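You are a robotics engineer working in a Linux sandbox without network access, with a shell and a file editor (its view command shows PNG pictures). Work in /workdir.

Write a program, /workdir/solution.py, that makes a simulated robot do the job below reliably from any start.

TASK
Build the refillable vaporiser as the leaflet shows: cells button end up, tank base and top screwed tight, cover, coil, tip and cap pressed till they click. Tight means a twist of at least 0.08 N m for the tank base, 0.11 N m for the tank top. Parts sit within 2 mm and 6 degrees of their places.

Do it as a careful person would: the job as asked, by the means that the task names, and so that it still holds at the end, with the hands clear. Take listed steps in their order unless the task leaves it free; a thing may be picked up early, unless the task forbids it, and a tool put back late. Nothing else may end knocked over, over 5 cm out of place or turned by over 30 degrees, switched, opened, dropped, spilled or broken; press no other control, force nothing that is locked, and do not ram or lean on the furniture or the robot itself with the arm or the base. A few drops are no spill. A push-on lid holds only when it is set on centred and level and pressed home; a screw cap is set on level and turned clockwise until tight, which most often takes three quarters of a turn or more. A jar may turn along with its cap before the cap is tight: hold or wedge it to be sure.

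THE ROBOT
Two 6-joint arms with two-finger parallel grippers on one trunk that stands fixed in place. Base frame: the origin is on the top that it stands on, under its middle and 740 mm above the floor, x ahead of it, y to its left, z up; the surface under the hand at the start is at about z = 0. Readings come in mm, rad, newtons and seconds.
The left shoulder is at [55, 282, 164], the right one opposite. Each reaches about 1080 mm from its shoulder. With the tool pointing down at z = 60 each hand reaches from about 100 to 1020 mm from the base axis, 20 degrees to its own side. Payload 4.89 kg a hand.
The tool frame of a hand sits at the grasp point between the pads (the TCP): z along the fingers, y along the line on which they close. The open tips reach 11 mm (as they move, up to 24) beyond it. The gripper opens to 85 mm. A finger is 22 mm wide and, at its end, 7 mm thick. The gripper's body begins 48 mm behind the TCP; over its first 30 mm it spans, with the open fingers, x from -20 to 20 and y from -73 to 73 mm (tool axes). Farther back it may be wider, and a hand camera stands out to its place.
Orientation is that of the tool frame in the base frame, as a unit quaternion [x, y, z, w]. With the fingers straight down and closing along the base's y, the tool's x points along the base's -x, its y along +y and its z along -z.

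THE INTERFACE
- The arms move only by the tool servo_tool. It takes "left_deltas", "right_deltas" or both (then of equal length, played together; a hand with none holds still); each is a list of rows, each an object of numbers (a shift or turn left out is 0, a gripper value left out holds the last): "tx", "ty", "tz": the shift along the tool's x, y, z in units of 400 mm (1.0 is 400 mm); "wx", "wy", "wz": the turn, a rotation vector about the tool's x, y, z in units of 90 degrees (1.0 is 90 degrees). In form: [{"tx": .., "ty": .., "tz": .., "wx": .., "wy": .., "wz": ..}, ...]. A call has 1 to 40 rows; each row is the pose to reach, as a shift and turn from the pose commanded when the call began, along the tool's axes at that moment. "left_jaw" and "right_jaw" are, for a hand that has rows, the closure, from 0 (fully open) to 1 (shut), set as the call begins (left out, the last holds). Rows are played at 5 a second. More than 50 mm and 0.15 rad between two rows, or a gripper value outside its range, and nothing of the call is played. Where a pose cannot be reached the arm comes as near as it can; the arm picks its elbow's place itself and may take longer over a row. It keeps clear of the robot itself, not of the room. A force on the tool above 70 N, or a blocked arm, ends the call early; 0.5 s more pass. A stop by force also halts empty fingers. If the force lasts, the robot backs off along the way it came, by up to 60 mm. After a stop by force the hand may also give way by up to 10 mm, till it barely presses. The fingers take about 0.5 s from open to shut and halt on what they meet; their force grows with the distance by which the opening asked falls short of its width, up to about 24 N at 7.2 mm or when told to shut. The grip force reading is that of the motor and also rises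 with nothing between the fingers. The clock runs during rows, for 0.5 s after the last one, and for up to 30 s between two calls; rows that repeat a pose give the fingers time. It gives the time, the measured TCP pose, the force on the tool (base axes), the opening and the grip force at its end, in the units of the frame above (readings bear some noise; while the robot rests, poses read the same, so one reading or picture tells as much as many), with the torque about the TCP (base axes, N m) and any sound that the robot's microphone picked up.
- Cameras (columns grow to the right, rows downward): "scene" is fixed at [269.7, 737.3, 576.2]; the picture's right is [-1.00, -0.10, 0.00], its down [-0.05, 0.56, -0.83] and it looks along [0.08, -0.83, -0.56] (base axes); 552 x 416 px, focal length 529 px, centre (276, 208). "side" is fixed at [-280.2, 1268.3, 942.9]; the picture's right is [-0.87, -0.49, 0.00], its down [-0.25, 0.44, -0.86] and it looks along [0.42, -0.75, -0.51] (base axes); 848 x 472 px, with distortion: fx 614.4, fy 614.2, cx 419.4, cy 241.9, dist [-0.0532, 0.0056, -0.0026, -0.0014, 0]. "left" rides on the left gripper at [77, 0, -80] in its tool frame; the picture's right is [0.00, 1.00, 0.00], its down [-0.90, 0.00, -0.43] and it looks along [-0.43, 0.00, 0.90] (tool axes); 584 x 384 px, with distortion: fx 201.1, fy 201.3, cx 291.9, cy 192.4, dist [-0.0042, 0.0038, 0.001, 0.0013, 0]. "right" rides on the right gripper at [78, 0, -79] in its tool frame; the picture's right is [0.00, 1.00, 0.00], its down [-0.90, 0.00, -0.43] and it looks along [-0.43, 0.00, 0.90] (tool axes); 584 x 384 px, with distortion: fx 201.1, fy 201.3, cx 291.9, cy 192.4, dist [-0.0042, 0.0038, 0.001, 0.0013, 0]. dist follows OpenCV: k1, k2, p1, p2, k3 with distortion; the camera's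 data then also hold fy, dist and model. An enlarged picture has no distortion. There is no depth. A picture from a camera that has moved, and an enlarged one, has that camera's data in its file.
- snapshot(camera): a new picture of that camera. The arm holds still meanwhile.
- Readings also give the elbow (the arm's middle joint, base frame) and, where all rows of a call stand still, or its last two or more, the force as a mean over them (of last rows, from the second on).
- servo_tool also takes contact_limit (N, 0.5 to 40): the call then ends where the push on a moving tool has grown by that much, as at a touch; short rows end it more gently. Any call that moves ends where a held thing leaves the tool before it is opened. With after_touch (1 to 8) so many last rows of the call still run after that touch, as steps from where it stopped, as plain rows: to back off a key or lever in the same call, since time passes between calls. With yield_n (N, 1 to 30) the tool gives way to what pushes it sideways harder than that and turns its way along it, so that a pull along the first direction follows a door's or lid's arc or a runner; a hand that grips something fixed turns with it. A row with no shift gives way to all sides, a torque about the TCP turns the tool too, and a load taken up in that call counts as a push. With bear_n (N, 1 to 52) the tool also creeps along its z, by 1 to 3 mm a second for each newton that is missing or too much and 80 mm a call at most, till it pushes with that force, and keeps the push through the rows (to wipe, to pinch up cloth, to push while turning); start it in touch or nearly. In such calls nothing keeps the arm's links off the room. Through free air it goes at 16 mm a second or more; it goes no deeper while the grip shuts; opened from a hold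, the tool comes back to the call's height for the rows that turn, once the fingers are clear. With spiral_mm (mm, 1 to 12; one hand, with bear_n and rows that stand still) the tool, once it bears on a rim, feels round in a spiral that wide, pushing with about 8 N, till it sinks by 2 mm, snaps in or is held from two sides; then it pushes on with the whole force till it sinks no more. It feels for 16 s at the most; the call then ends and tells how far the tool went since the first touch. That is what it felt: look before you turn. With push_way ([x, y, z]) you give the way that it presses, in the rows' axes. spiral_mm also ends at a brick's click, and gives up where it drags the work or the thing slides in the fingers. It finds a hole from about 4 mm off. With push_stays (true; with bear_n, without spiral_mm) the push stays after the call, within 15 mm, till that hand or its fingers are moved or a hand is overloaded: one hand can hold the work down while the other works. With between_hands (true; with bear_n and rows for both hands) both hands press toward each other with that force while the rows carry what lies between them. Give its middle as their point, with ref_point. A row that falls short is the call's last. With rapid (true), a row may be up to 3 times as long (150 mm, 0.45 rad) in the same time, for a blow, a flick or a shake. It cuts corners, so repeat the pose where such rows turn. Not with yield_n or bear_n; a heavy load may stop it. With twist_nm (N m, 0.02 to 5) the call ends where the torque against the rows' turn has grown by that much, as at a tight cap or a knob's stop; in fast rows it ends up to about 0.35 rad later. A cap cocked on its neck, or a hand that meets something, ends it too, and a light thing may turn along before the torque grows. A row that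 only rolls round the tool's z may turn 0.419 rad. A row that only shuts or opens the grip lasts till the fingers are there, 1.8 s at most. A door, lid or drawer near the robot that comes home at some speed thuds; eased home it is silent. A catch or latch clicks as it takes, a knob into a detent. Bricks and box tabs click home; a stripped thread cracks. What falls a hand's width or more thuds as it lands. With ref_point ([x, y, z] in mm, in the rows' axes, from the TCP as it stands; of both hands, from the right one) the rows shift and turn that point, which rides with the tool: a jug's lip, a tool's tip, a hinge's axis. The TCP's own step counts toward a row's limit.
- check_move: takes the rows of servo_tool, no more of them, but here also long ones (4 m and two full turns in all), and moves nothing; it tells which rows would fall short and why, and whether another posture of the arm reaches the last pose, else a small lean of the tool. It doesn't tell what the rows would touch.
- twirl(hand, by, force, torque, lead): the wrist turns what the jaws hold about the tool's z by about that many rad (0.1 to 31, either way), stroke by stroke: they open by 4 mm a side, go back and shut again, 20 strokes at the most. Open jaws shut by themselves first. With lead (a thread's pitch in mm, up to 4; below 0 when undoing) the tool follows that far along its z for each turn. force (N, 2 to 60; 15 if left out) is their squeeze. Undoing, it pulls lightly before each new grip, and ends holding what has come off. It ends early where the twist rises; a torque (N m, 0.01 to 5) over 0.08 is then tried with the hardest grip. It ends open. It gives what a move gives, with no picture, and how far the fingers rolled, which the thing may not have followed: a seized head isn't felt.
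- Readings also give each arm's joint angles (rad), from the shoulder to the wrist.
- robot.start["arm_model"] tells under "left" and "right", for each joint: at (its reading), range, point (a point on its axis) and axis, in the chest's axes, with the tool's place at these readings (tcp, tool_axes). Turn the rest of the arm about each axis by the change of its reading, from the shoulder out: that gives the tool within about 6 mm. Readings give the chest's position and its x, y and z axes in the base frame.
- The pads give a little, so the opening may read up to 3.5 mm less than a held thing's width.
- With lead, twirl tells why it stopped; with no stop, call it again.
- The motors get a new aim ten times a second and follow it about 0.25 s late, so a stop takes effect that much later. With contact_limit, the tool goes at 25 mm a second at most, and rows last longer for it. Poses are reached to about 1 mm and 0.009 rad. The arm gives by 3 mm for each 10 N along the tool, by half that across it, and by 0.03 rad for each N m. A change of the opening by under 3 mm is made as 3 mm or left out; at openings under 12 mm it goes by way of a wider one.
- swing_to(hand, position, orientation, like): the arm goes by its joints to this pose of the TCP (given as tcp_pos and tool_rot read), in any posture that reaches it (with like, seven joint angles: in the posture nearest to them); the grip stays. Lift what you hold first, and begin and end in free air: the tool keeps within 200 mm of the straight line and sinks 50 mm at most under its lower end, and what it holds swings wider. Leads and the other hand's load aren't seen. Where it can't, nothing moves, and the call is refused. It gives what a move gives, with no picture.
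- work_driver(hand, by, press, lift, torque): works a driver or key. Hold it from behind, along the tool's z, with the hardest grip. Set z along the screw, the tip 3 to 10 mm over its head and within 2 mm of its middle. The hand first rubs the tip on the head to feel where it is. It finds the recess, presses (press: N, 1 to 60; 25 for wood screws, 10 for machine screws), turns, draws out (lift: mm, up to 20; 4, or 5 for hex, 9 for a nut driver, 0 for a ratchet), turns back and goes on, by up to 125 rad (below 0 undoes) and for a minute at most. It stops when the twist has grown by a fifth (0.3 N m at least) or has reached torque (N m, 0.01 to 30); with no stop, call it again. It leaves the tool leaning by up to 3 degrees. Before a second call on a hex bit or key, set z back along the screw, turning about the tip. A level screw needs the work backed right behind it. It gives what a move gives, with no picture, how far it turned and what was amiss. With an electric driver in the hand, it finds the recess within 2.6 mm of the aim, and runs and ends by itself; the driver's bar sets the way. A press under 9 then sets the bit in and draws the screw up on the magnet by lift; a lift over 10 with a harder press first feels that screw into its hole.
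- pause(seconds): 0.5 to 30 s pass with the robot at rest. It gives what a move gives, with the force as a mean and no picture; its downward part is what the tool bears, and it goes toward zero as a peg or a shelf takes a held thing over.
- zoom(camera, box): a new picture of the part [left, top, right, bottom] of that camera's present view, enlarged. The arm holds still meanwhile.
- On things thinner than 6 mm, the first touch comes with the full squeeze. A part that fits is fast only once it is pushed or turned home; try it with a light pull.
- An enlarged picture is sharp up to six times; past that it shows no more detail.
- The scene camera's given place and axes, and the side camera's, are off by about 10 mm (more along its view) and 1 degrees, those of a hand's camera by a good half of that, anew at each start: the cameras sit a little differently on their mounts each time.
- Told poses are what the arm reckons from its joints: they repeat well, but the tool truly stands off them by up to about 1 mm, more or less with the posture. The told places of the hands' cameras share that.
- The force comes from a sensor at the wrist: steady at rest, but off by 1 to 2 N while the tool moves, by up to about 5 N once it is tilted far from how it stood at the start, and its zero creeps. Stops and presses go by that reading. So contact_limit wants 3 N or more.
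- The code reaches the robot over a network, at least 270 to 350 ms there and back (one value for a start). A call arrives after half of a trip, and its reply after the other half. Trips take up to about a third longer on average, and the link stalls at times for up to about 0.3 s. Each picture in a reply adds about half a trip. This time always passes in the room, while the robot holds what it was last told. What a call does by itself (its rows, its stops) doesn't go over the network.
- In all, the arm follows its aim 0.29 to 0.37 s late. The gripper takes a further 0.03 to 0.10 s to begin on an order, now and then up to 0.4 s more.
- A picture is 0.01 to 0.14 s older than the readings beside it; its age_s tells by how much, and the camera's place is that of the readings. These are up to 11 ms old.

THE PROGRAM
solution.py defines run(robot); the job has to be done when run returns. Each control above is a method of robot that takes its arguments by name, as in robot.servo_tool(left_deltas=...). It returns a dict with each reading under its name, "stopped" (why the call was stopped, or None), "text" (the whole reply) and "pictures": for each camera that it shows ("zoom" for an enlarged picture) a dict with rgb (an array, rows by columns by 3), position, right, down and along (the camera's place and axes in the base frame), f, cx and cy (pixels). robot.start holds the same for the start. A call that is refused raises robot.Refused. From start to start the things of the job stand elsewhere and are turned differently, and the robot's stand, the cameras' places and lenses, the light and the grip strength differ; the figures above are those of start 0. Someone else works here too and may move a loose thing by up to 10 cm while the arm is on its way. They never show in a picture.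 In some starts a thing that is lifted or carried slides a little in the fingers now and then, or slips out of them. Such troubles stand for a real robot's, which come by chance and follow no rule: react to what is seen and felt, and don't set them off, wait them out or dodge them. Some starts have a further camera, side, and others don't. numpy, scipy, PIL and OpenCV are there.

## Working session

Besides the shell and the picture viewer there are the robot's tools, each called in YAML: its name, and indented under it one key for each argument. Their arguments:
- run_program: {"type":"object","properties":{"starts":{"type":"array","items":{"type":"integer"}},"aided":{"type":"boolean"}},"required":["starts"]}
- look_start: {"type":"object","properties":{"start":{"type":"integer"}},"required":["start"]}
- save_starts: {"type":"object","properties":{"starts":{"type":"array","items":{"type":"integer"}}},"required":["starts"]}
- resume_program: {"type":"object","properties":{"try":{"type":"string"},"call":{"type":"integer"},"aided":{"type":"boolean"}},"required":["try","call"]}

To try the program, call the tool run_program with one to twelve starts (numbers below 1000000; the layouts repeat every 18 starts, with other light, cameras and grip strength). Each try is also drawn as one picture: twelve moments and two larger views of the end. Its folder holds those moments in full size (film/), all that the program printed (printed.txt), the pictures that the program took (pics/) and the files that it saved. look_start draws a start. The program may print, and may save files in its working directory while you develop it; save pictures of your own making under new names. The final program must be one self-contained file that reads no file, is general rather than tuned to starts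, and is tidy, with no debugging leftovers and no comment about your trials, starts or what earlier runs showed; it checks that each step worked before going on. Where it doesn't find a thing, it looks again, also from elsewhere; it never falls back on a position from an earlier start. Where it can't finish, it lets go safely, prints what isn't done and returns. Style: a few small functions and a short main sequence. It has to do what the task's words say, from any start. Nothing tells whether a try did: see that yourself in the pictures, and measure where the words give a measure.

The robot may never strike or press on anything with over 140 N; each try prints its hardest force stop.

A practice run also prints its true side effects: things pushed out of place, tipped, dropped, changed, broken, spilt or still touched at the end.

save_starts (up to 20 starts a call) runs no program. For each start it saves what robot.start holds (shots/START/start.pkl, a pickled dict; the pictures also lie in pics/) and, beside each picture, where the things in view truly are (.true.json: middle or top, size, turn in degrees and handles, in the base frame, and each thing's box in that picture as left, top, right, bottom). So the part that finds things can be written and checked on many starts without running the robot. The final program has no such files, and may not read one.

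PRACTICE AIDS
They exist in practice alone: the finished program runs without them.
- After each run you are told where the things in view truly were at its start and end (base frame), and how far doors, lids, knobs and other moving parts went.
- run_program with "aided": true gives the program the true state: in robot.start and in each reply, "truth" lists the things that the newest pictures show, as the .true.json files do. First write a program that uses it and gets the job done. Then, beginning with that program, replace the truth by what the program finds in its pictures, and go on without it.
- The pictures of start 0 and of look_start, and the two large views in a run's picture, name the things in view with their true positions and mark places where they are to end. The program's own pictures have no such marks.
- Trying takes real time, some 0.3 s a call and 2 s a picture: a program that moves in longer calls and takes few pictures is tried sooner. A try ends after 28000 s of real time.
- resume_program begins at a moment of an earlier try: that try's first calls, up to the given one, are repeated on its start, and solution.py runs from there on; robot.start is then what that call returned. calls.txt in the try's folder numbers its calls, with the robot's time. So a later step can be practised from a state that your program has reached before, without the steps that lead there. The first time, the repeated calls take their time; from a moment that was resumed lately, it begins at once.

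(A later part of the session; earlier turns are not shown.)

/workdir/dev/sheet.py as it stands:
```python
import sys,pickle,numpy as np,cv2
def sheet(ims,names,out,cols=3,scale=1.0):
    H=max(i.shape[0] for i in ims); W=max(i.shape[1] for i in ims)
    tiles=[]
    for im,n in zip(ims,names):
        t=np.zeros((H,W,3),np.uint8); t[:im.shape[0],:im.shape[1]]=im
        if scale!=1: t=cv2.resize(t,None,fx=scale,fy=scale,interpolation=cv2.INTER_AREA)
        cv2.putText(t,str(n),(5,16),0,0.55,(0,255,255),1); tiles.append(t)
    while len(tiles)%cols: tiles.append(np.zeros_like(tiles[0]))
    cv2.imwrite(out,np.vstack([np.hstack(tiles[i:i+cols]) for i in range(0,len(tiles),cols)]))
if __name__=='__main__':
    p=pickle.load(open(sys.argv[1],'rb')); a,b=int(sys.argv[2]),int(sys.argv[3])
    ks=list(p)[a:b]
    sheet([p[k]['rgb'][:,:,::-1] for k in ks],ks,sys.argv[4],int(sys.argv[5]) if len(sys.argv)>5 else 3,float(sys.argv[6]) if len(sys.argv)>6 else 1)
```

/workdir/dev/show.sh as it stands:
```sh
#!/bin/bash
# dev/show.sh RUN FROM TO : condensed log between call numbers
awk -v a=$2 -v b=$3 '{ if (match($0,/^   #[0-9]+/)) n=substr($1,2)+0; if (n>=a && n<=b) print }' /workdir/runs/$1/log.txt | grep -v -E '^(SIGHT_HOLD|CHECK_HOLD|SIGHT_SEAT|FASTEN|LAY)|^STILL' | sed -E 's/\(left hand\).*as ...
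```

```bash
cd /workdir && dev/show.sh 038_start3 488 630 | grep -v "jaw=85\|identify" | cut -c1-150
```

```text
 #488 t1010 l6 jaw=45 p 296.4 -49.9 233.8 F -0.4 0.1 0.3 w 45.2 0.2 
 #490 t1014 l9 jaw=45 p 390.4 -7.7 206.7 F -1.5 0.5 0.5 w 45.2 0.1 
 measure k[114, 115] body 0:0.74 0:0.51 0:0.32 0:0.22 0:0.17 [368.9 -18.8 0. ] yaw -155.2 (vs truth@491 [-0.1 0.2 0. ] tilt 0 yaw -155.0)
 #492 t1023 l9 jaw=45 p 273.7 -61.3 233.4 F -0.3 0.5 0.1 w 45.2 0.1 
 search sight_seat body 0.65 off [0.9 0. 0. ] n 493
 fit k[116] sight_seat body borne 0.71 moved [-0.28 0.07 0. ] 0.0deg -> [369.6 -18.7 0. ] yaw -155.3 (vs truth@493 [0.6 0.3 0. ] tilt 0 yaw -155.0)
 fit k[117] sight_seat body borne 0.81 moved [0.12 0.02 0. ] 0.0deg -> [369.7 -18.7 0. ] yaw -155.3 (vs truth@493 [0.7 0.3 0. ] tilt 0 yaw -155.0)
 grasp building=True pitch -0>0 w 12.0 at [240. 79.4 37.5] yaw -180
INSPECT coil
 #494 t1028 l8 jaw=45 p 160.9 81.7 145 F -0.7 0.1 0.9 w 45.2 0.0 
 #496 t1031 l6 jaw=45 p 264.5 81.2 118.6 F -1.1 0.5 0.4 w 45.2 0.1 
 measure k[118, 119] coil 0:0.58 [240. 79.5 0. ] yaw 0.0 (vs truth@497 [-0. -0.5 -0.5] tilt 0 yaw 54.0)
 #498 check_move every row is in reach
 grasp building=True pitch -0>0 w 12.0 at [240. 79.5 37.5] yaw -195
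TAKE
 #499 t1034 l4 jaw=24 p 239.2 78.9 65.6 F -0.8 0.3 0.8 w 24.0 0.0 
 fit k[120] still_there coil borne 0.66 moved [ 0.53 -0.3 -0.28] 0.0deg -> [240.5 79.2 -0.3] yaw 0.0 z[0.0, -0.0, 1.0] (vs truth@500 [ 0.5 -0.8 -0.8] 
 #501 t1037 l6 contact=5 p 240.2 79.4 38 F -0.7 0.5 0.3 w 24.0 0.1 
 fit k[121] still_there coil borne 0.47 moved [-0.26 0.17 0.14] 0.0deg -> [239.7 79.7 0.1] yaw 0.0 z[0.0, -0.0, 1.0] (vs truth@502 [-0.3 -0.3 -0.4] ti
 fit k[122] sight_hold coil borne 0.47 moved [ 0. -0.1 -0.66] 0.0deg -> [240. 79.6 0.7] yaw 0.0 z[0.0, -0.0, 1.0] (vs truth@503 [ 0. -0.4 0.2] tilt 0 
 fit k[123] sight_hold coil borne 0.49 moved [ 0.38 -0.08 0.45] 3.4deg -> [238.3 80.1 -0.8] yaw 0.0 z[0.087, -0.023, 0.996] (vs truth@503 [-0.5 -0.3 -
 #504 t1040 l2 jaw=3 p 240.1 79.4 38 F -0.7 0.3 0.5 w 12.0 30.5 
 #505 t1042 l4 p 239.8 79.9 65.5 F -0.7 0.6 0.2 w 12.0 30.6 
 #506 t1046 l12 p 346.6 -29.6 153.4 F -1 0.6 0.6 w 12.0 30.3 
 fit k[124] still_there body borne 0.56 moved [ 0.17 0.06 -0.08] 0.0deg -> [369.9 -18.6 -0.1] yaw -155.3 z[0.0, -0.0, 1.0] (vs truth@507 [ 0.9 0.4 -0.
 fit k[125] sight_hold coil borne 0.40 moved [-0.02 0.03 -0.09] 0.3deg -> [346.4 -29.5 116.1] yaw 39.9 z[0.004, -0.005, 1.0] (vs truth@508 [-0.6 -0.6 
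 fit k[126] sight_hold coil borne 0.69 moved [ 0.29 -0.07 0.17] 2.4deg -> [346.6 -29.3 113.9] yaw 39.9 z[-0.006, -0.009, 1.0] (vs truth@508 [-0.5 -0.4
 slide 2.2
SLIP_IN coil
 #509 t1049 l2 p 346.5 -29.4 153.4 F -1.1 0.6 0.4 w 12.0 30.2 
 #510 t1051 l11 contact=4 p 346.6 -29.5 137.8 F -1 0.4 0.6 w 12.0 30.9 stopped in row 8 changed by as much as was asked
 #511 t1054 l8 bear=6 p 346.8 -29.6 131.3 F -1.9 1.1 5.8 w 12.0 30.8 
 #512 t1055 l2 p 346.7 -29.5 132.1 F -0.7 0.4 0.3 w 12.0 30.2 
 #513 t1057 l2 jaw=24 p 346.7 -29.5 132.2 F -1.2 0.3 0.7 w 23.5 0.1 
TAMP body coil
 #514 t1058 l3 p 345.5 -28.8 155.8 F -1.4 0.4 0.1 w 23.5 0.1 
 #515 t1060 l2 jaw=0 p 345.5 -28.7 155.7 F -1.3 0.3 0.1 w 0.0 29.1 
 #516 t1062 l2 p 346.6 -29.7 154.6 F -1 0.7 0.1 w 0.0 29.0 
 #517 t1064 l9 contact=4 p 346.8 -29.5 144 F -0.5 0.3 0.6 w 0.0 26.1 stopped in row 8 changed by as much as was asked
 #518 t1067 l8 bear=12 p 346.8 -29.9 143.8 F -0.3 2.1 12 w 0.0 26.1 
 #519 t1069 l8 bear=20 p 347.2 -29.7 143.6 F -1.4 0.6 19.4 w 0.0 25.6 
 #520 t1072 l8 bear=30 p 347.1 -29.6 142.6 F -3.4 3.3 29.3 w 0.0 26.4 heard: snap
 #521 t1074 l2 p 346.8 -29.2 142.8 F 0.6 -0.4 7.3 w 0.0 25.7 
 #522 t1075 l2 p 345.2 -29.4 152.2 F -1 0.4 -0.2 w 0.0 29.1 
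 #523 t1077 l3 p 345.2 -29.4 177.3 F -1.1 0.4 0.1 w 0.0 29.2 
 #524 t1080 l9 jaw=45 p 273.9 -61 250.5 F -0.8 0.8 -0.2 w 44.8 0.0 
 search sight_seat body 0.66 off [-0.5 -0.3 0. ] n 525
 fit k[127] sight_seat body borne 0.66 moved [0.05 0.16 0. ] 0.3deg -> [369.2 -18.8 0. ] yaw -155.2 (vs truth@525 [0.2 0.2 0. ] tilt 0 yaw -155.0)
 fit k[128] sight_seat body borne 0.64 moved [0.12 0.12 0. ] 0.0deg -> [369.4 -18.7 0. ] yaw -155.2 (vs truth@525 [0.4 0.3 0. ] tilt 0 yaw -155.0)
 grasp building=True pitch -0>0 w 28.8 at [ 334.4 -230.7 37.3] yaw -90
INSPECT seal ring
 #526 t1085 l12 jaw=45 p 332.8 -309.6 146.2 F -0.6 0.2 0.7 w 44.8 0.0 
 #528 t1088 l6 jaw=45 p 333.4 -206.3 120.1 F -0.9 -0.2 0.1 w 44.8 0.1 
 measure k[129, 130] seal ring 0:0.34 0:0.26 [ 333.9 -231.5 14. ] yaw 0.0 (vs truth@529 [-0.1 -0.5 -0.2] tilt 0 yaw -90.0)
 #530 check_move every row is in reach
 grasp building=True pitch -0>0 w 28.8 at [ 333.9 -231.5 37.3] yaw -90
TAKE
 #531 t1092 l6 jaw=40.8 p 333.8 -231.3 56.5 F -1 0.6 1.1 w 40.8 0.0 
 fit k[131] still_there seal ring borne 0.31 moved [ 0.05 0.11 -0.05] 0.0deg -> [ 333.9 -231.4 14. ] yaw 0.0 (vs truth@532 [-0.1 -0.4 -0.2] tilt 0 yaw
 search still_there seal ring 0.48 off [ 0.3 1.1 -0.5] n 532
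 #533 t1095 l5 contact=5 p 333.8 -231.2 37.4 F -1.1 0.5 0.6 w 40.8 0.0 
 fit k[132] still_there seal ring borne 0.31 moved [ 0.11 -0. 0. ] 0.0deg -> [ 334. -231.5 14. ] yaw 0.0 (vs truth@534 [-0. -0.5 -0.2] tilt 0 yaw -90.
 search still_there seal ring 0.49 off [ 0.1 1.3 -0.6] n 534
 fit k[133] sight_hold seal ring borne 0.38 moved [0.06 0.12 0. ] 1.5deg -> [ 334. -231.4 14. ] yaw 0.0 z[0.0, -0.025, 1.0] (vs truth@535 [ 0. -0.4 -0
 fit k[134] sight_hold seal ring borne 0.45 moved [-0.13 0.13 0.33] 1.1deg -> [ 334. -231.4 12.2] yaw -0.0 z[-0.0, -0.018, 1.0] (vs truth@535 [ 0. -0.
 #536 t1098 l2 jaw=27.3 p 333.8 -231.2 37.6 F -1.1 0.4 0.5 w 28.5 4.9 
 #537 t1099 l3 p 333.9 -231.1 57.7 F -0.9 0.6 0.2 w 28.5 4.9 
 #538 t1104 l16 p 346.5 -29.3 156.1 F -1 0.3 0.5 w 28.5 4.7 
 fit k[135] still_there body borne 0.59 moved [ 0.52 0.08 -0.24] 0.0deg -> [369.9 -18.6 -0.2] yaw -155.2 z[-0.0, 0.0, 1.0] (vs truth@539 [ 0.9 0.4 -0.
 fit k[136] sight_hold seal ring borne 0.33 moved [ 0.13 0.03 -0. ] 2.3deg -> [346.5 -29.5 132.7] yaw -65.3 z[-0.055, -0.022, 0.998] (vs truth@540 [-0
 fit k[137] sight_hold seal ring borne 0.35 moved [-0.05 -0.19 -0. ] 1.0deg -> [346.3 -29.3 130.7] yaw -65.3 z[-0.036, -0.013, 0.999] (vs truth@540 [-
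 slide 0.6
SLIP_IN seal ring
 #541 t1107 l2 p 346.2 -29.3 156.1 F -0.6 0.1 0.9 w 28.5 4.7 
 #542 t1111 l19 contact=4 p 346.4 -29.5 120.9 F -0.8 0.5 0.7 w 28.5 4.2 stopped in row 17 changed by as much as was asked
 #543 t1114 l8 bear=6 p 346.4 -29.6 119.9 F -1.4 1.7 4.4 w 28.5 4.8 
 #544 t1115 l2 p 346.5 -29.6 120.8 F -1 0.8 0.3 w 28.5 4.5 
 #545 t1117 l2 p 346.1 -29.6 124 F -1.1 0.1 0.4 w 28.5 4.6 
 #546 t1118 l2 p 347.5 -28.6 124 F -1 0 0.2 w 28.5 4.9 
 #547 t1120 l6 contact=4 p 347.2 -29 119.3 F -0.3 0.2 0.2 w 28.5 4.5 stopped in row 5 changed by as much as was asked
 #548 t1123 l8 bear=6 p 347.6 -29.1 116.3 F -1.5 0.9 4 w 28.5 4.2 
 #549 t1124 l2 p 347.5 -29.3 117 F -0.8 0.7 0.4 w 28.5 4.3 
 #550 t1126 l2 jaw=40.8 p 347.5 -29.3 117.1 F -0.9 0.6 0.6 w 41.2 0.1 
TAMP body seal ring
 #551 t1127 l3 p 345.8 -29.4 133.1 F -0.9 0.5 -0.1 w 41.2 0.1 
 #552 t1129 l2 jaw=25.5 p 345.9 -29.4 133 F -0.9 0.5 -0.2 w 25.2 0.1 
 #553 t1130 l2 p 345.9 -29.4 133 F -1 0.3 -0.1 w 25.2 0.0 
 #554 t1132 l10 contact=4 p 346.2 -29.8 127.4 F -1.1 0.4 0.9 w 25.2 0.4 stopped in row 6 changed by as much as was asked
 #555 t1135 l8 bear=9 p 346.1 -29.3 126.8 F -1.7 -0.5 8.6 w 25.5 1.2 
 #556 t1136 l2 p 346.3 -29.5 127.1 F -0.7 0.1 1.3 w 25.5 0.9 
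 #557 t1138 l2 p 344.8 -29.7 132.1 F -1.2 0.7 0.5 w 25.2 0.1 
 #558 t1142 l14 p 345.2 -29.8 132.5 F -0.7 0.4 0.5 w 25.2 0.0 
 #559 t1144 l9 contact=4 p 346.1 -29.2 120.1 F -0.7 0.9 1.7 w 25.2 0.3 stopped in row 9 changed by as much as was asked
 #560 t1147 l8 bear=9 p 346.3 -29.3 119.6 F -1.1 2.4 8.2 w 25.2 1.4 
 #561 t1148 l2 p 345.8 -29.4 120.1 F 0.9 0.6 2 w 25.2 1.3 
 #562 t1150 l2 p 345.3 -29.7 132.8 F -1.1 0.9 -0.1 w 25.2 0.0 
 #563 t1154 l14 p 346.1 -30.1 132.6 F -1.1 0.9 0.4 w 25.2 0.0 
 #564 t1156 l9 contact=4 p 346.1 -30.2 127.2 F -0.9 0.8 1.9 w 25.5 0.7 stopped in row 5 changed by as much as was asked
 #565 t1158 l8 bear=9 p 346.3 -30.4 126.8 F -2.5 2.1 8.3 w 25.5 1.4 
 #566 t1160 l2 p 346.3 -30.2 127.1 F -1.5 1.4 2 w 25.5 0.7 
 #567 t1161 l2 p 346.5 -30.4 133.1 F -1.1 0.6 0.2 w 25.2 0.1 
 #568 t1165 l14 p 346.5 -29.3 133 F -1 1.1 0.2 w 25.2 0.0 
 #569 t1168 l10 contact=4 p 347.1 -29.3 120.2 F -1.3 0.6 1.9 w 25.2 0.4 stopped in row 9 changed by as much as was asked
 #570 t1170 l8 bear=9 p 347.7 -29.5 119.7 F -2.3 2.6 10.4 w 25.5 2.0 
 #571 t1172 l2 p 346.7 -29.7 120 F -0.6 0.7 2 w 25.2 0.2 
 #572 t1173 l2 p 346.4 -28.4 133 F -1.2 0.5 0 w 25.2 0.1 
 #573 t1177 l14 p 344.9 -28.1 132.2 F -1.1 0.8 0.2 w 25.2 0.2 
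 #574 t1179 l9 contact=4 p 345.1 -28.8 128.3 F -1.2 0.8 0.3 w 25.2 0.1 stopped in row 5 changed by as much as was asked
 #575 t1182 l8 bear=9 p 345.4 -28.7 124.2 F -2.3 -0.2 7.8 w 25.2 0.7 
 #576 t1183 l2 p 345.4 -28.6 124.3 F -1.2 0.7 1.6 w 25.2 0.1 
 #577 t1184 l2 p 344.9 -28.3 132.6 F -1.4 0.5 0.2 w 25.2 0.1 
 #578 t1188 l14 p 344.8 -30 132.2 F -1.1 0.9 0 w 25.2 0.2 
 #579 t1191 l9 contact=4 p 344.9 -29.6 124 F -1.1 0.7 1.3 w 25.2 0.3 stopped in row 6 changed by as much as was asked
 #580 t1193 l8 bear=9 p 344.9 -29.6 122.7 F -1.2 2.1 9.7 w 25.5 0.8 
 #581 t1195 l2 p 344.9 -29.6 123.1 F -1.7 0.2 2 w 25.2 0.0 
 #582 t1196 l2 p 344.3 -29.7 132.6 F -1.4 0.9 0.3 w 25.2 0.0 
 #583 t1198 l3 p 344 -29.5 158.1 F -1 0.7 0.3 w 25.2 0.0 
PRINT Setback: the seal ring is not home
RECOVER body
 #584 t1200 l4 p 343.9 -29.3 198.3 F -1.1 0.7 0.1 w 25.2 0.0 
 #585 t1202 l5 jaw=45 p 378.3 -102 250.4 F -1.4 0.8 0.3 w 45.2 0.0 
 search sight_seat body 0.56 off [ 0. -0.5 0. ] n 586
 fit k[138] sight_seat body borne 0.54 moved [0.14 0.02 0. ] 0.6deg -> [369.5 -19.2 0. ] yaw -155.0 (vs truth@586 [ 0.5 -0.2 0. ] tilt 0 yaw -155.0)
 fit k[139] sight_seat body borne 0.72 moved [0.04 0.04 0. ] 0.0deg -> [369.5 -19.2 0. ] yaw -155.0 (vs truth@586 [ 0.5 -0.2 0. ] tilt 0 yaw -155.0)
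 #587 t1206 l6 jaw=46.8 p 346.2 -30.2 136.9 F -1.1 0.8 0.8 w 48.0 0.0 
 #588 t1208 l6 contact=4 p 346.1 -30.1 118.8 F -0.9 0.6 0.8 w 48.0 0.1 
 #589 t1210 l2 jaw=29.5 p 346.4 -30 119 F 0.2 1 1 w 29.2 0.6 
 #590 t1211 l2 jaw=46.8 p 346.3 -30 119 F -1 0.5 0.7 w 47.2 0.0 
 #591 t1215 l14 contact=4 p 346.2 -30.1 119.8 F -1 0.6 0 w 47.2 0.0 
 #592 t1217 l2 jaw=29.5 p 346.2 -30.1 119.8 F -0.6 0.3 0.2 w 29.2 0.1 
 #593 t1218 l2 jaw=46.8 p 346.2 -30.1 119.7 F -1.1 0.6 0.3 w 47.5 0.1 
TAMP body seal ring
 #594 t1220 l2 p 346 -30 132.6 F -1.3 0.6 -0.2 w 47.5 0.2 
 #595 t1221 l2 jaw=25.5 p 346 -30 132.4 F -1.2 0.8 0 w 25.2 0.0 
 #596 t1223 l2 p 346 -30 132.4 F -1.2 0.6 0 w 25.2 0.1 
 #597 t1225 l9 contact=4 p 345.6 -29.8 125.5 F -1.2 0.9 0.4 w 25.5 0.3 stopped in row 6 changed by as much as was asked
 #598 t1227 l8 bear=9 p 346.1 -30.5 122.7 F -2.9 1.1 7.8 w 25.5 0.4 
 #599 t1229 l2 p 346.1 -30.5 122.9 F -0.9 1.4 1.5 w 26.0 0.6 
 #600 t1230 l2 p 346.4 -29.9 133.6 F -1.1 1.4 0 w 25.5 0.1 
 #601 t1234 l14 p 346.4 -30 133.2 F -0.8 0.9 -0.1 w 25.5 0.0 
 #602 t1237 l10 contact=4 p 345.8 -30.1 123.9 F -1.7 0.5 0.7 w 25.5 0.0 stopped in row 7 changed by as much as was asked
 #603 t1239 l8 bear=9 p 346.2 -30.2 122.3 F -3.3 2.8 10 w 26.0 1.6 
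 #604 t1241 l2 p 346.2 -30.2 122.1 F -1 0.7 0.5 w 25.5 0.0 
 #605 t1242 l2 p 346 -29.6 132.8 F -1.3 0.7 0.5 w 25.5 0.0 
 #606 t1246 l14 p 345.8 -29 132.8 F -1.5 0.9 0.2 w 25.5 0.1 
 #607 t1248 l10 contact=4 p 346.2 -29 127.2 F -0.4 -0.6 1.6 w 25.5 0.5 stopped in row 6 changed by as much as was asked
 #608 t1250 l8 bear=9 p 345.8 -29.6 126.7 F 0.6 1 8.9 w 25.5 1.0 
 #609 t1252 l2 p 345.8 -28.7 127.2 F -1.2 -0.2 2.4 w 25.5 0.8 
 #610 t1253 l2 p 345.5 -28.6 132.5 F -1 0.8 0.2 w 25.5 0.1 
 #611 t1257 l14 p 346.5 -28.6 132.1 F -1.7 0.5 0.3 w 25.5 0.0 
 #612 t1259 l9 contact=4 p 346.8 -28.6 126 F -1.3 0.3 0.5 w 25.5 0.0 stopped in row 5 changed by as much as was asked
 #613 t1262 l8 bear=9 p 347.5 -29.3 118.9 F -2.1 2.2 9.1 w 26.0 1.1 
 #614 t1263 l2 p 346.6 -29.4 119.8 F -1.7 0.1 0.6 w 25.5 0.8 
 #615 t1264 l2 p 346.7 -28.9 133 F -0.8 0.5 0.2 w 25.5 0.0 
 #616 t1268 l14 p 346.9 -30.6 132.8 F -1.7 0.8 0.4 w 25.5 0.0 
 #617 t1270 l10 contact=4 p 346.7 -30.1 127 F -1.3 1.2 1 w 25.5 1.0 stopped in row 6 changed by as much as was asked
 #618 t1273 l8 bear=9 p 346.5 -30.9 125.8 F -1.1 3.6 9.8 w 26.8 3.6 
 #619 t1274 l2 p 346.5 -30.6 125.8 F -1.1 1.5 1.5 w 26.8 3.2 
 #620 t1276 l2 p 346.7 -31.1 132.8 F -1.5 0 0.1 w 25.5 0.0 
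 #621 t1279 l14 p 345.3 -30.9 132.5 F -1.1 0.6 0.8 w 25.5 0.0 
 #622 t1282 l9 contact=4 p 345 -30.6 120.9 F -1 0.5 1.6 w 25.5 0.0 stopped in row 9 changed by as much as was asked
 #623 t1285 l8 bear=9 p 345.2 -30.6 120.6 F -1.6 2.2 8.6 w 25.5 0.9 
 #624 t1286 l2 p 345.4 -30.5 120.8 F -1.1 1.2 1.9 w 25.5 0.4 
 #625 t1288 l2 p 345.1 -30.5 132.2 F -1.1 0.9 0.1 w 25.5 0.2 
 #626 t1289 l3 p 344.9 -30.1 157.2 F -1.1 0.6 0.4 w 25.5 0.1 
PRINT Setback: the seal ring is not home
RECOVER body
 #627 t1291 l4 p 344.8 -30.1 196.8 F -1.2 0.5 0.1 w 25.5 0.2 
FIND_PARTS
```

```bash
cd /workdir && cat dev/ks.py; ls runs/038_start3 | grep -E "k1(3[5-9]|4[0-9])"; python dev/ks.py runs/038_start3 pics/a.png 3 0.8 135 136 138 140 142 144; dev/show.sh 038_start13 335 400 | grep -v "jaw=85\|identify" | cut -c1-150
```

```text
import sys,glob,cv2
sys.path.insert(0,'/workdir/dev')
from sheet import sheet
d=sys.argv[1]; out=sys.argv[2]; cols=int(sys.argv[3]); scale=float(sys.argv[4]); ids=sys.argv[5:]
fs=[]
for i in ids:
    if '-' in i:
        a,b=map(int,i.split('-')); r=range(a,b+1)
    else: r=[int(i)]
    for k in r: fs+=sorted(glob.glob(f'{d}/k{k:03d}_*.jpg'))
sheet([cv2.imread(f) for f in fs],[f.split('/')[-1][1:-4] for f in fs],out,cols,scale)
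k135_still_there_body_539.jpg
k136_sight_hold_seal_ring_540.jpg
k137_sight_hold_seal_ring_540.jpg
k138_sight_seat_body_586.jpg
k139_sight_seat_body_586.jpg
k140_inspect_body_664.jpg
k141_inspect_body_666.jpg
k142_sight_seat_body_668.jpg
k143_sight_seat_body_668.jpg
k144_inspect_body_746.jpg
k145_inspect_body_748.jpg
k146_sight_seat_body_750.jpg
k147_sight_seat_body_750.jpg
k148_inspect_body_828.jpg
k149_inspect_body_830.jpg
 #335 t678 l8 jaw=45 p 256.7 -179.2 125.9 F -0.4 -0.2 0 w 45.5 0.1 
 measure k[102, 103] seal ring 0:0.49 0:0.33 [ 234.3 -180.4 14. ] yaw 0.0 (vs truth@336 [ 0.3 0.6 -0.2] tilt 0 yaw -90.0)
 #337 check_move every row is in reach
 grasp building=True pitch -0>0 w 28.8 at [ 234.3 -180.4 37.3] yaw -165
TAKE
 #338 t682 l5 jaw=40.8 p 233.6 -180.2 56.9 F 0 0.5 -0.2 w 40.5 0.0 
 fit k[104] still_there seal ring borne 0.42 moved [-0.05 -0.11 0.04] 0.0deg -> [ 234.2 -180.5 14. ] yaw 0.0 z[0.0, -0.0, 1.0] (vs truth@339 [ 0.2 0.5
 #340 t684 l5 contact=5 p 233.7 -180.2 37.2 F -0.2 0.8 0 w 40.5 0.1 
 fit k[105] still_there seal ring borne 0.46 moved [ 0.33 -0.25 -0.12] 0.0deg -> [ 234.6 -180.6 13.9] yaw -0.0 (vs truth@341 [ 0.6 0.4 -0.3] tilt 0 ya
 fit k[106] sight_hold seal ring borne 0.48 moved [0.05 0.28 0.14] 1.5deg -> [ 234.4 -180.6 13.9] yaw -0.0 z[-0.026, -0.007, 1.0] (vs truth@342 [ 0.4 
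 fit k[107] sight_hold seal ring borne 0.45 moved [-0.05 0.22 0.52] 0.3deg -> [ 234.5 -180.6 14. ] yaw -0.0 z[-0.031, -0.008, 0.999] (vs truth@342 [ 0
 #343 t687 l2 jaw=27.3 p 233.8 -180.4 37.5 F 0.1 -0.5 0.2 w 28.4 2.3 
 #344 t689 l3 p 233.5 -180.2 57.3 F 0.7 0.3 0.3 w 28.4 2.6 
 #345 t693 l17 p 134.5 137.8 156.9 F -0.1 -0.5 0.8 w 28.4 2.4 
 fit k[108] still_there body borne 0.65 moved [-0.12 0.55 -0.19] 0.0deg -> [149.1 160.4 -0.2] yaw -124.3 z[-0.0, -0.0, 1.0] (vs truth@346 [ 0.1 0.4 -0
 fit k[109] sight_hold seal ring borne 0.36 moved [ 0.12 -0.01 -0.03] 2.3deg -> [135.1 138.3 133.6] yaw 40.5 z[-0.034, -0.056, 0.998] (vs truth@347 [0
 fit k[110] sight_hold seal ring borne 0.44 moved [-0. -0.26 0.04] 0.0deg -> [134.6 137.9 132.5] yaw 40.5 z[0.031, 0.038, 0.999] (vs truth@347 [-0.4 0
 slide 0.6
SLIP_IN seal ring
 #348 t696 l2 p 134.5 137.7 157 F 0 -0.4 0.9 w 28.4 2.7 
 #349 t701 l19 contact=4 p 134.2 137.4 115.9 F -0.6 0.4 1 w 27.9 1.2 stopped in row 19 changed by as much as was asked
 #350 t702 l2 jaw=40.8 p 134.2 137.4 115.9 F 0 0 0.2 w 40.7 0.0 
TAMP body seal ring
 #351 t704 l3 p 134.4 138.6 133 F 0 0.2 -0.3 w 40.7 0.1 
 #352 t706 l2 jaw=25.5 p 134.4 138.6 132.9 F 0 0.1 -0.2 w 26.0 0.1 
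 #353 t707 l2 p 134.4 138.6 132.9 F 0 0 0 w 26.0 0.1 
 #354 t709 l10 contact=4 p 134.7 138.4 127 F 0.4 0.1 -0.1 w 26.0 0.0 stopped in row 6 changed by as much as was asked
 #355 t712 l8 bear=9 p 134.7 138.2 124.1 F -1.2 1.7 8.2 w 27.9 8.5 
 #356 t713 l2 p 134.6 138.3 124.2 F 0.1 0 0.1 w 27.9 8.8 
 #357 t715 l2 p 134.9 139.4 132.6 F 0.2 0.2 -0.1 w 27.9 8.9 
 #358 t718 l14 p 134.7 138.7 132.7 F -0.1 0.1 0.6 w 27.9 9.3 
 #359 t721 l10 contact=4 p 134.9 138.9 124.3 F 0.8 -0.3 1.2 w 27.9 9.2 stopped in row 7 changed by as much as was asked
 #360 t723 l8 bear=9 p 135.2 138.7 123.9 F -0.7 1.2 9 w 27.9 9.2 
 #361 t725 l2 p 135.2 138.7 124.8 F 0.3 0.3 0.2 w 27.9 9.2 
 #362 t726 l2 p 134.1 138.9 133 F 0.2 -0.1 0.3 w 27.9 8.8 
 #363 t730 l14 p 135.5 137.7 132.6 F 0.1 -0.4 0.7 w 27.9 8.8 
 #364 t732 l9 contact=4 p 135.5 137.7 126.7 F -0.2 0.3 0.4 w 27.9 9.8 stopped in row 6 changed by as much as was asked
 #365 t734 l8 bear=9 p 135.5 137.8 124.1 F -1.3 1.4 8.4 w 28.4 10.1 
 #366 t736 l2 p 135.3 137.6 125 F 0.2 0.1 0.6 w 28.4 9.5 
 #367 t737 l2 p 135.3 138.8 133.2 F -0.1 0.2 -0.6 w 28.4 9.7 
 #368 t741 l14 p 135.4 139.3 132.9 F 0 0.5 -0.5 w 28.4 10.0 
 #369 t744 l10 contact=4 p 135.4 139.4 124 F -0.1 0.4 0.5 w 28.4 9.4 stopped in row 7 changed by as much as was asked
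 #370 t746 l8 bear=9 p 135.4 139.1 121.9 F -0.7 1.8 7.9 w 28.4 9.9 
 #371 t748 l2 p 135.3 139.3 121.9 F 0.4 -0.7 0 w 28.4 9.5 
 #372 t749 l2 p 135.7 140.5 132.9 F 0 0.4 -0.4 w 28.4 9.9 
 #373 t753 l14 p 134.3 139.2 132.5 F -0.6 -0.1 0.3 w 28.4 9.7 
 #374 t755 l9 contact=4 p 134.1 139 125.4 F 0.5 -0.3 -0.4 w 28.4 10.6 stopped in row 6 changed by as much as was asked
 #375 t757 l8 bear=9 p 134.4 138.8 121.9 F 1.3 1 7.9 w 28.4 10.4 
 #376 t759 l2 p 133.7 139 122 F 1.4 0.5 0.3 w 28.4 10.3 
 #377 t760 l2 p 133.3 139.7 132.4 F 0.4 0 0.3 w 28.4 10.4 
 #378 t762 l3 p 133.2 140.7 157.3 F 0.4 0.2 0.5 w 28.4 9.9 
 search tamp seal ring 0.04 off [-2.3 -4.5 2.5] n 379
PRINT Setback: the seal ring is not on its seat
RECOVER body
 #380 t764 l4 p 133.4 141.6 197.1 F -0.3 0.1 0.1 w 28.4 10.1 
FIND_PARTS
```

View /workdir/pics/a.png

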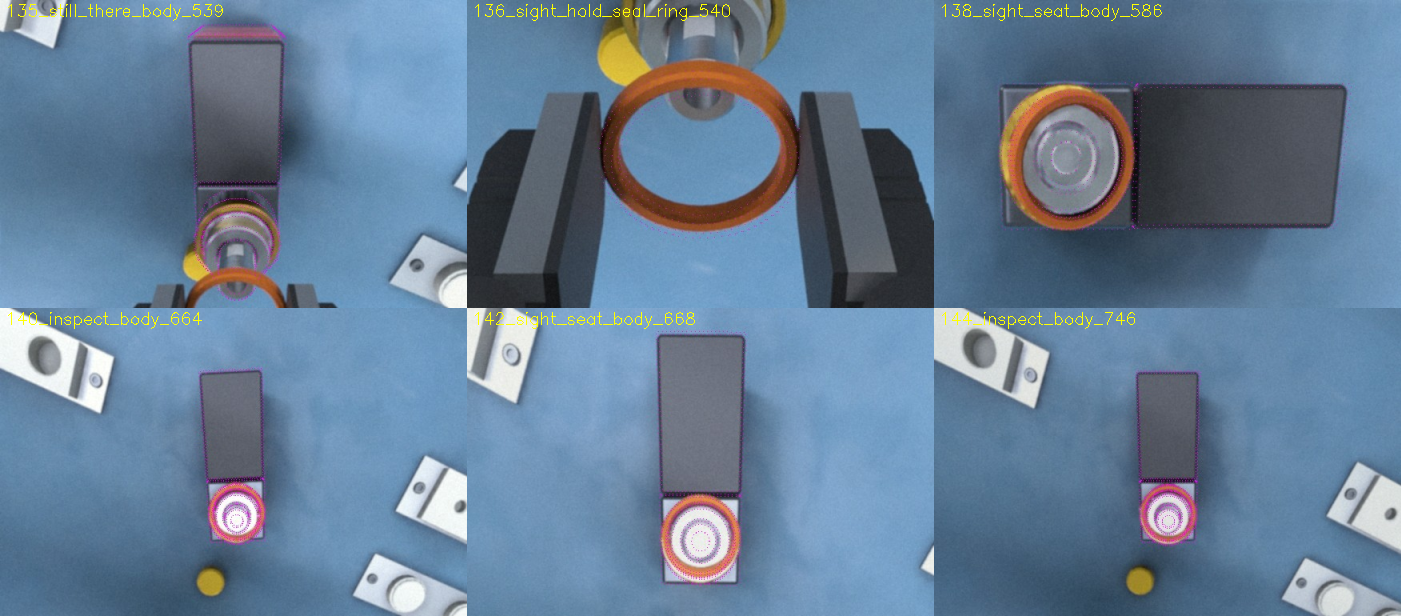

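```bash
cd /workdir && for d in runs/02[1-9]_* runs/03*_*; do f=$d/log.txt; [ -f $f ] || continue; if grep -q "SLIP_IN seal" $f; then echo "== $d"; awk '/^SLIP_IN seal/{c++; if(c==1)on=1} on&&/^   #/{k++; if(k<=16) print} /^INSPECT|^SIGHT_SEAT|^PRINT/{if(on&&k>0){on=0}}' $f | grep -E "contact|bear|jaw" | sed -E 's/ +/ /g; s/t[0-9]+ l[0-9]+ //; s/Tz -?[0-9.]+ //; s/stopped in.*/S/; s/p -?[0-9.]+ -?[0-9.]+ /z/; s/F -?[0-9.]+ -?[0-9.]+ /F/' | tr '\n' '|' | cut -c1-420; echo; fi; done
```

```text
== runs/021_start2
 #262 contact=4 z122.3 F0.1 w 28.3 5.7 S| #263 bear=6 z121.3 F5.6 w 28.3 5.7 | #267 contact=4 z120.5 F-0.8 w 28.3 5.6 S| #268 bear=6 z118.3 F5.2 w 28.3 5.7 | #270 jaw=40.8 z119.1 F-0.3 w 41.2 0.0 | #272 jaw=24.5 z130.7 F-1.1 w 23.9 0.1 | #273 contact=4 z121.4 F-0.4 w 23.9 0.1 S| #274 bear=7 z120.9 F7.6 w 24.4 0.0 |

== runs/022_start1
 #349 contact=4 z122.3 F-0.6 w 28.7 5.2 S| #350 bear=6 z118.7 F3.2 w 28.7 4.2 | #352 jaw=40.8 z119.7 F-0.1 w 41.2 0.1 | #354 jaw=24.5 z130.4 F-1.1 w 24.1 0.0 | #355 contact=4 z126.6 F-0.5 w 24.4 0.1 S| #356 bear=7 z125.7 F6.8 w 25.2 1.8 |

== runs/023_start1
 #347 contact=4 z115.8 F1.1 w 28.4 27.6 S| #348 jaw=40.8 z115.9 F-0.1 w 41.2 0.1 | #350 jaw=25.5 z131.6 F-0.3 w 25.2 0.0 | #352 contact=4 z120.2 F-0.3 w 25.2 0.0 S| #353 bear=7 z119.9 F6.9 w 25.5 1.4 |

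== runs/025_start0
 #338 contact=4 z116.5 F1.4 w 28.8 23.0 S| #339 jaw=40.8 z116.5 F0 w 40.3 0.0 | #341 jaw=25.5 z132.2 F0.6 w 25.6 0.2 | #343 contact=4 z121.2 F1 w 25.6 0.1 S| #344 bear=7 z121.1 F5.8 w 25.6 0.0 |

== runs/025_start1
 #383 contact=4 z120.8 F-0.7 w 28.4 4.1 S| #384 bear=6 z116.4 F2.3 w 28.4 4.3 | #386 jaw=40.8 z116.3 F-0.2 w 41.2 0.1 | #388 jaw=25.5 z133 F-1.1 w 25.2 0.0 | #390 contact=4 z125.3 F0.1 w 25.2 0.0 S| #391 bear=7 z121.6 F7.4 w 25.2 1.2 |

== runs/025_start11
 #595 contact=4 z121.1 F0.3 w 28.5 5.0 S| #596 bear=6 z118.3 F4.3 w 28.5 5.1 | #598 jaw=40.8 z119.2 F-0.4 w 41.2 0.0 | #600 jaw=25.5 z132.4 F-0.5 w 25.2 0.2 | #602 contact=4 z126.3 F0.7 w 25.2 0.1 S| #603 bear=7 z125.9 F5.7 w 25.5 0.7 | #607 contact=4 z123.3 F0.8 w 25.2 0.0 S| #608 bear=7 z122.9 F5.7 w 25.2 0.3 |

== runs/026_start4
 #313 contact=4 z115.9 F0.7 w 28.5 36.0 S| #314 jaw=40.8 z115.9 F0.1 w 41.1 0.0 | #316 jaw=25.5 z132.5 F-0.3 w 25.9 0.1 | #318 contact=4 z125.6 F0.5 w 26.3 4.5 S| #319 bear=7 z124.8 F6 w 27.4 3.0 | #323 contact=4 z126.9 F0.6 w 25.5 0.2 S| #324 bear=7 z126.4 F7.9 w 25.9 0.7 |

== runs/026_start5
 #333 contact=4 z120.3 F-0.5 w 28.4 2.2 hardest press of base, trunk or arm so far: 68 N | stops so far: 1 | S| #334 bear=6 z116.3 F5.5 w 28.0 2.0 hardest press of base, trunk or arm so far: 68 N | stops so far: 1| #336 jaw=40.8 z116.4 F-0.3 w 41.2 0.1 hardest press of base, trunk or arm so far: 68 N | stops so far: 1| #338 jaw=25.5 z132.8 F-0.7 w 26.0 0.0 hardest press of base, trunk or arm so far: 68 N | stops so f

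== runs/026_start6
 #323 contact=4 z116.7 F-0.1 w 28.5 3.6 S| #324 jaw=40.8 z116.9 F-0.2 w 41.2 0.0 | #326 jaw=25.5 z132.5 F-0.5 w 25.1 0.1 | #328 contact=4 z120.8 F0.5 w 25.1 0.1 S| #329 bear=7 z120.6 F8 w 25.1 0.2 |

== runs/038_start13
 #349 contact=4 z115.9 F1 w 27.9 1.2 S| #350 jaw=40.8 z115.9 F0.2 w 40.7 0.0 | #352 jaw=25.5 z132.9 F-0.2 w 26.0 0.1 | #354 contact=4 z127 F-0.1 w 26.0 0.0 S| #355 bear=9 z124.1 F8.2 w 27.9 8.5 | #359 contact=4 z124.3 F1.2 w 27.9 9.2 S| #360 bear=9 z123.9 F9 w 27.9 9.2 |

== runs/038_start3
 #542 contact=4 z120.9 F0.7 w 28.5 4.2 S| #543 bear=6 z119.9 F4.4 w 28.5 4.8 | #547 contact=4 z119.3 F0.2 w 28.5 4.5 S| #548 bear=6 z116.3 F4 w 28.5 4.2 | #550 jaw=40.8 z117.1 F0.6 w 41.2 0.1 | #552 jaw=25.5 z133 F-0.2 w 25.2 0.1 | #554 contact=4 z127.4 F0.9 w 25.2 0.4 S| #555 bear=9 z126.8 F8.6 w 25.5 1.2 |

== runs/038_start8
 #377 contact=4 z116.2 F0.8 w 28.4 3.8 S| #378 jaw=40.8 z116.4 F0.6 w 40.8 0.3 | #380 jaw=25.5 z132.9 F0.1 w 26.0 0.0 | #382 contact=4 z121 F0.4 w 26.0 0.1 S| #383 bear=9 z120.7 F8.6 w 26.0 0.4 | #387 contact=4 z120.8 F0.7 w 26.0 0.4 S| #388 bear=9 z120.6 F8.6 w 26.0 0.0 |
```

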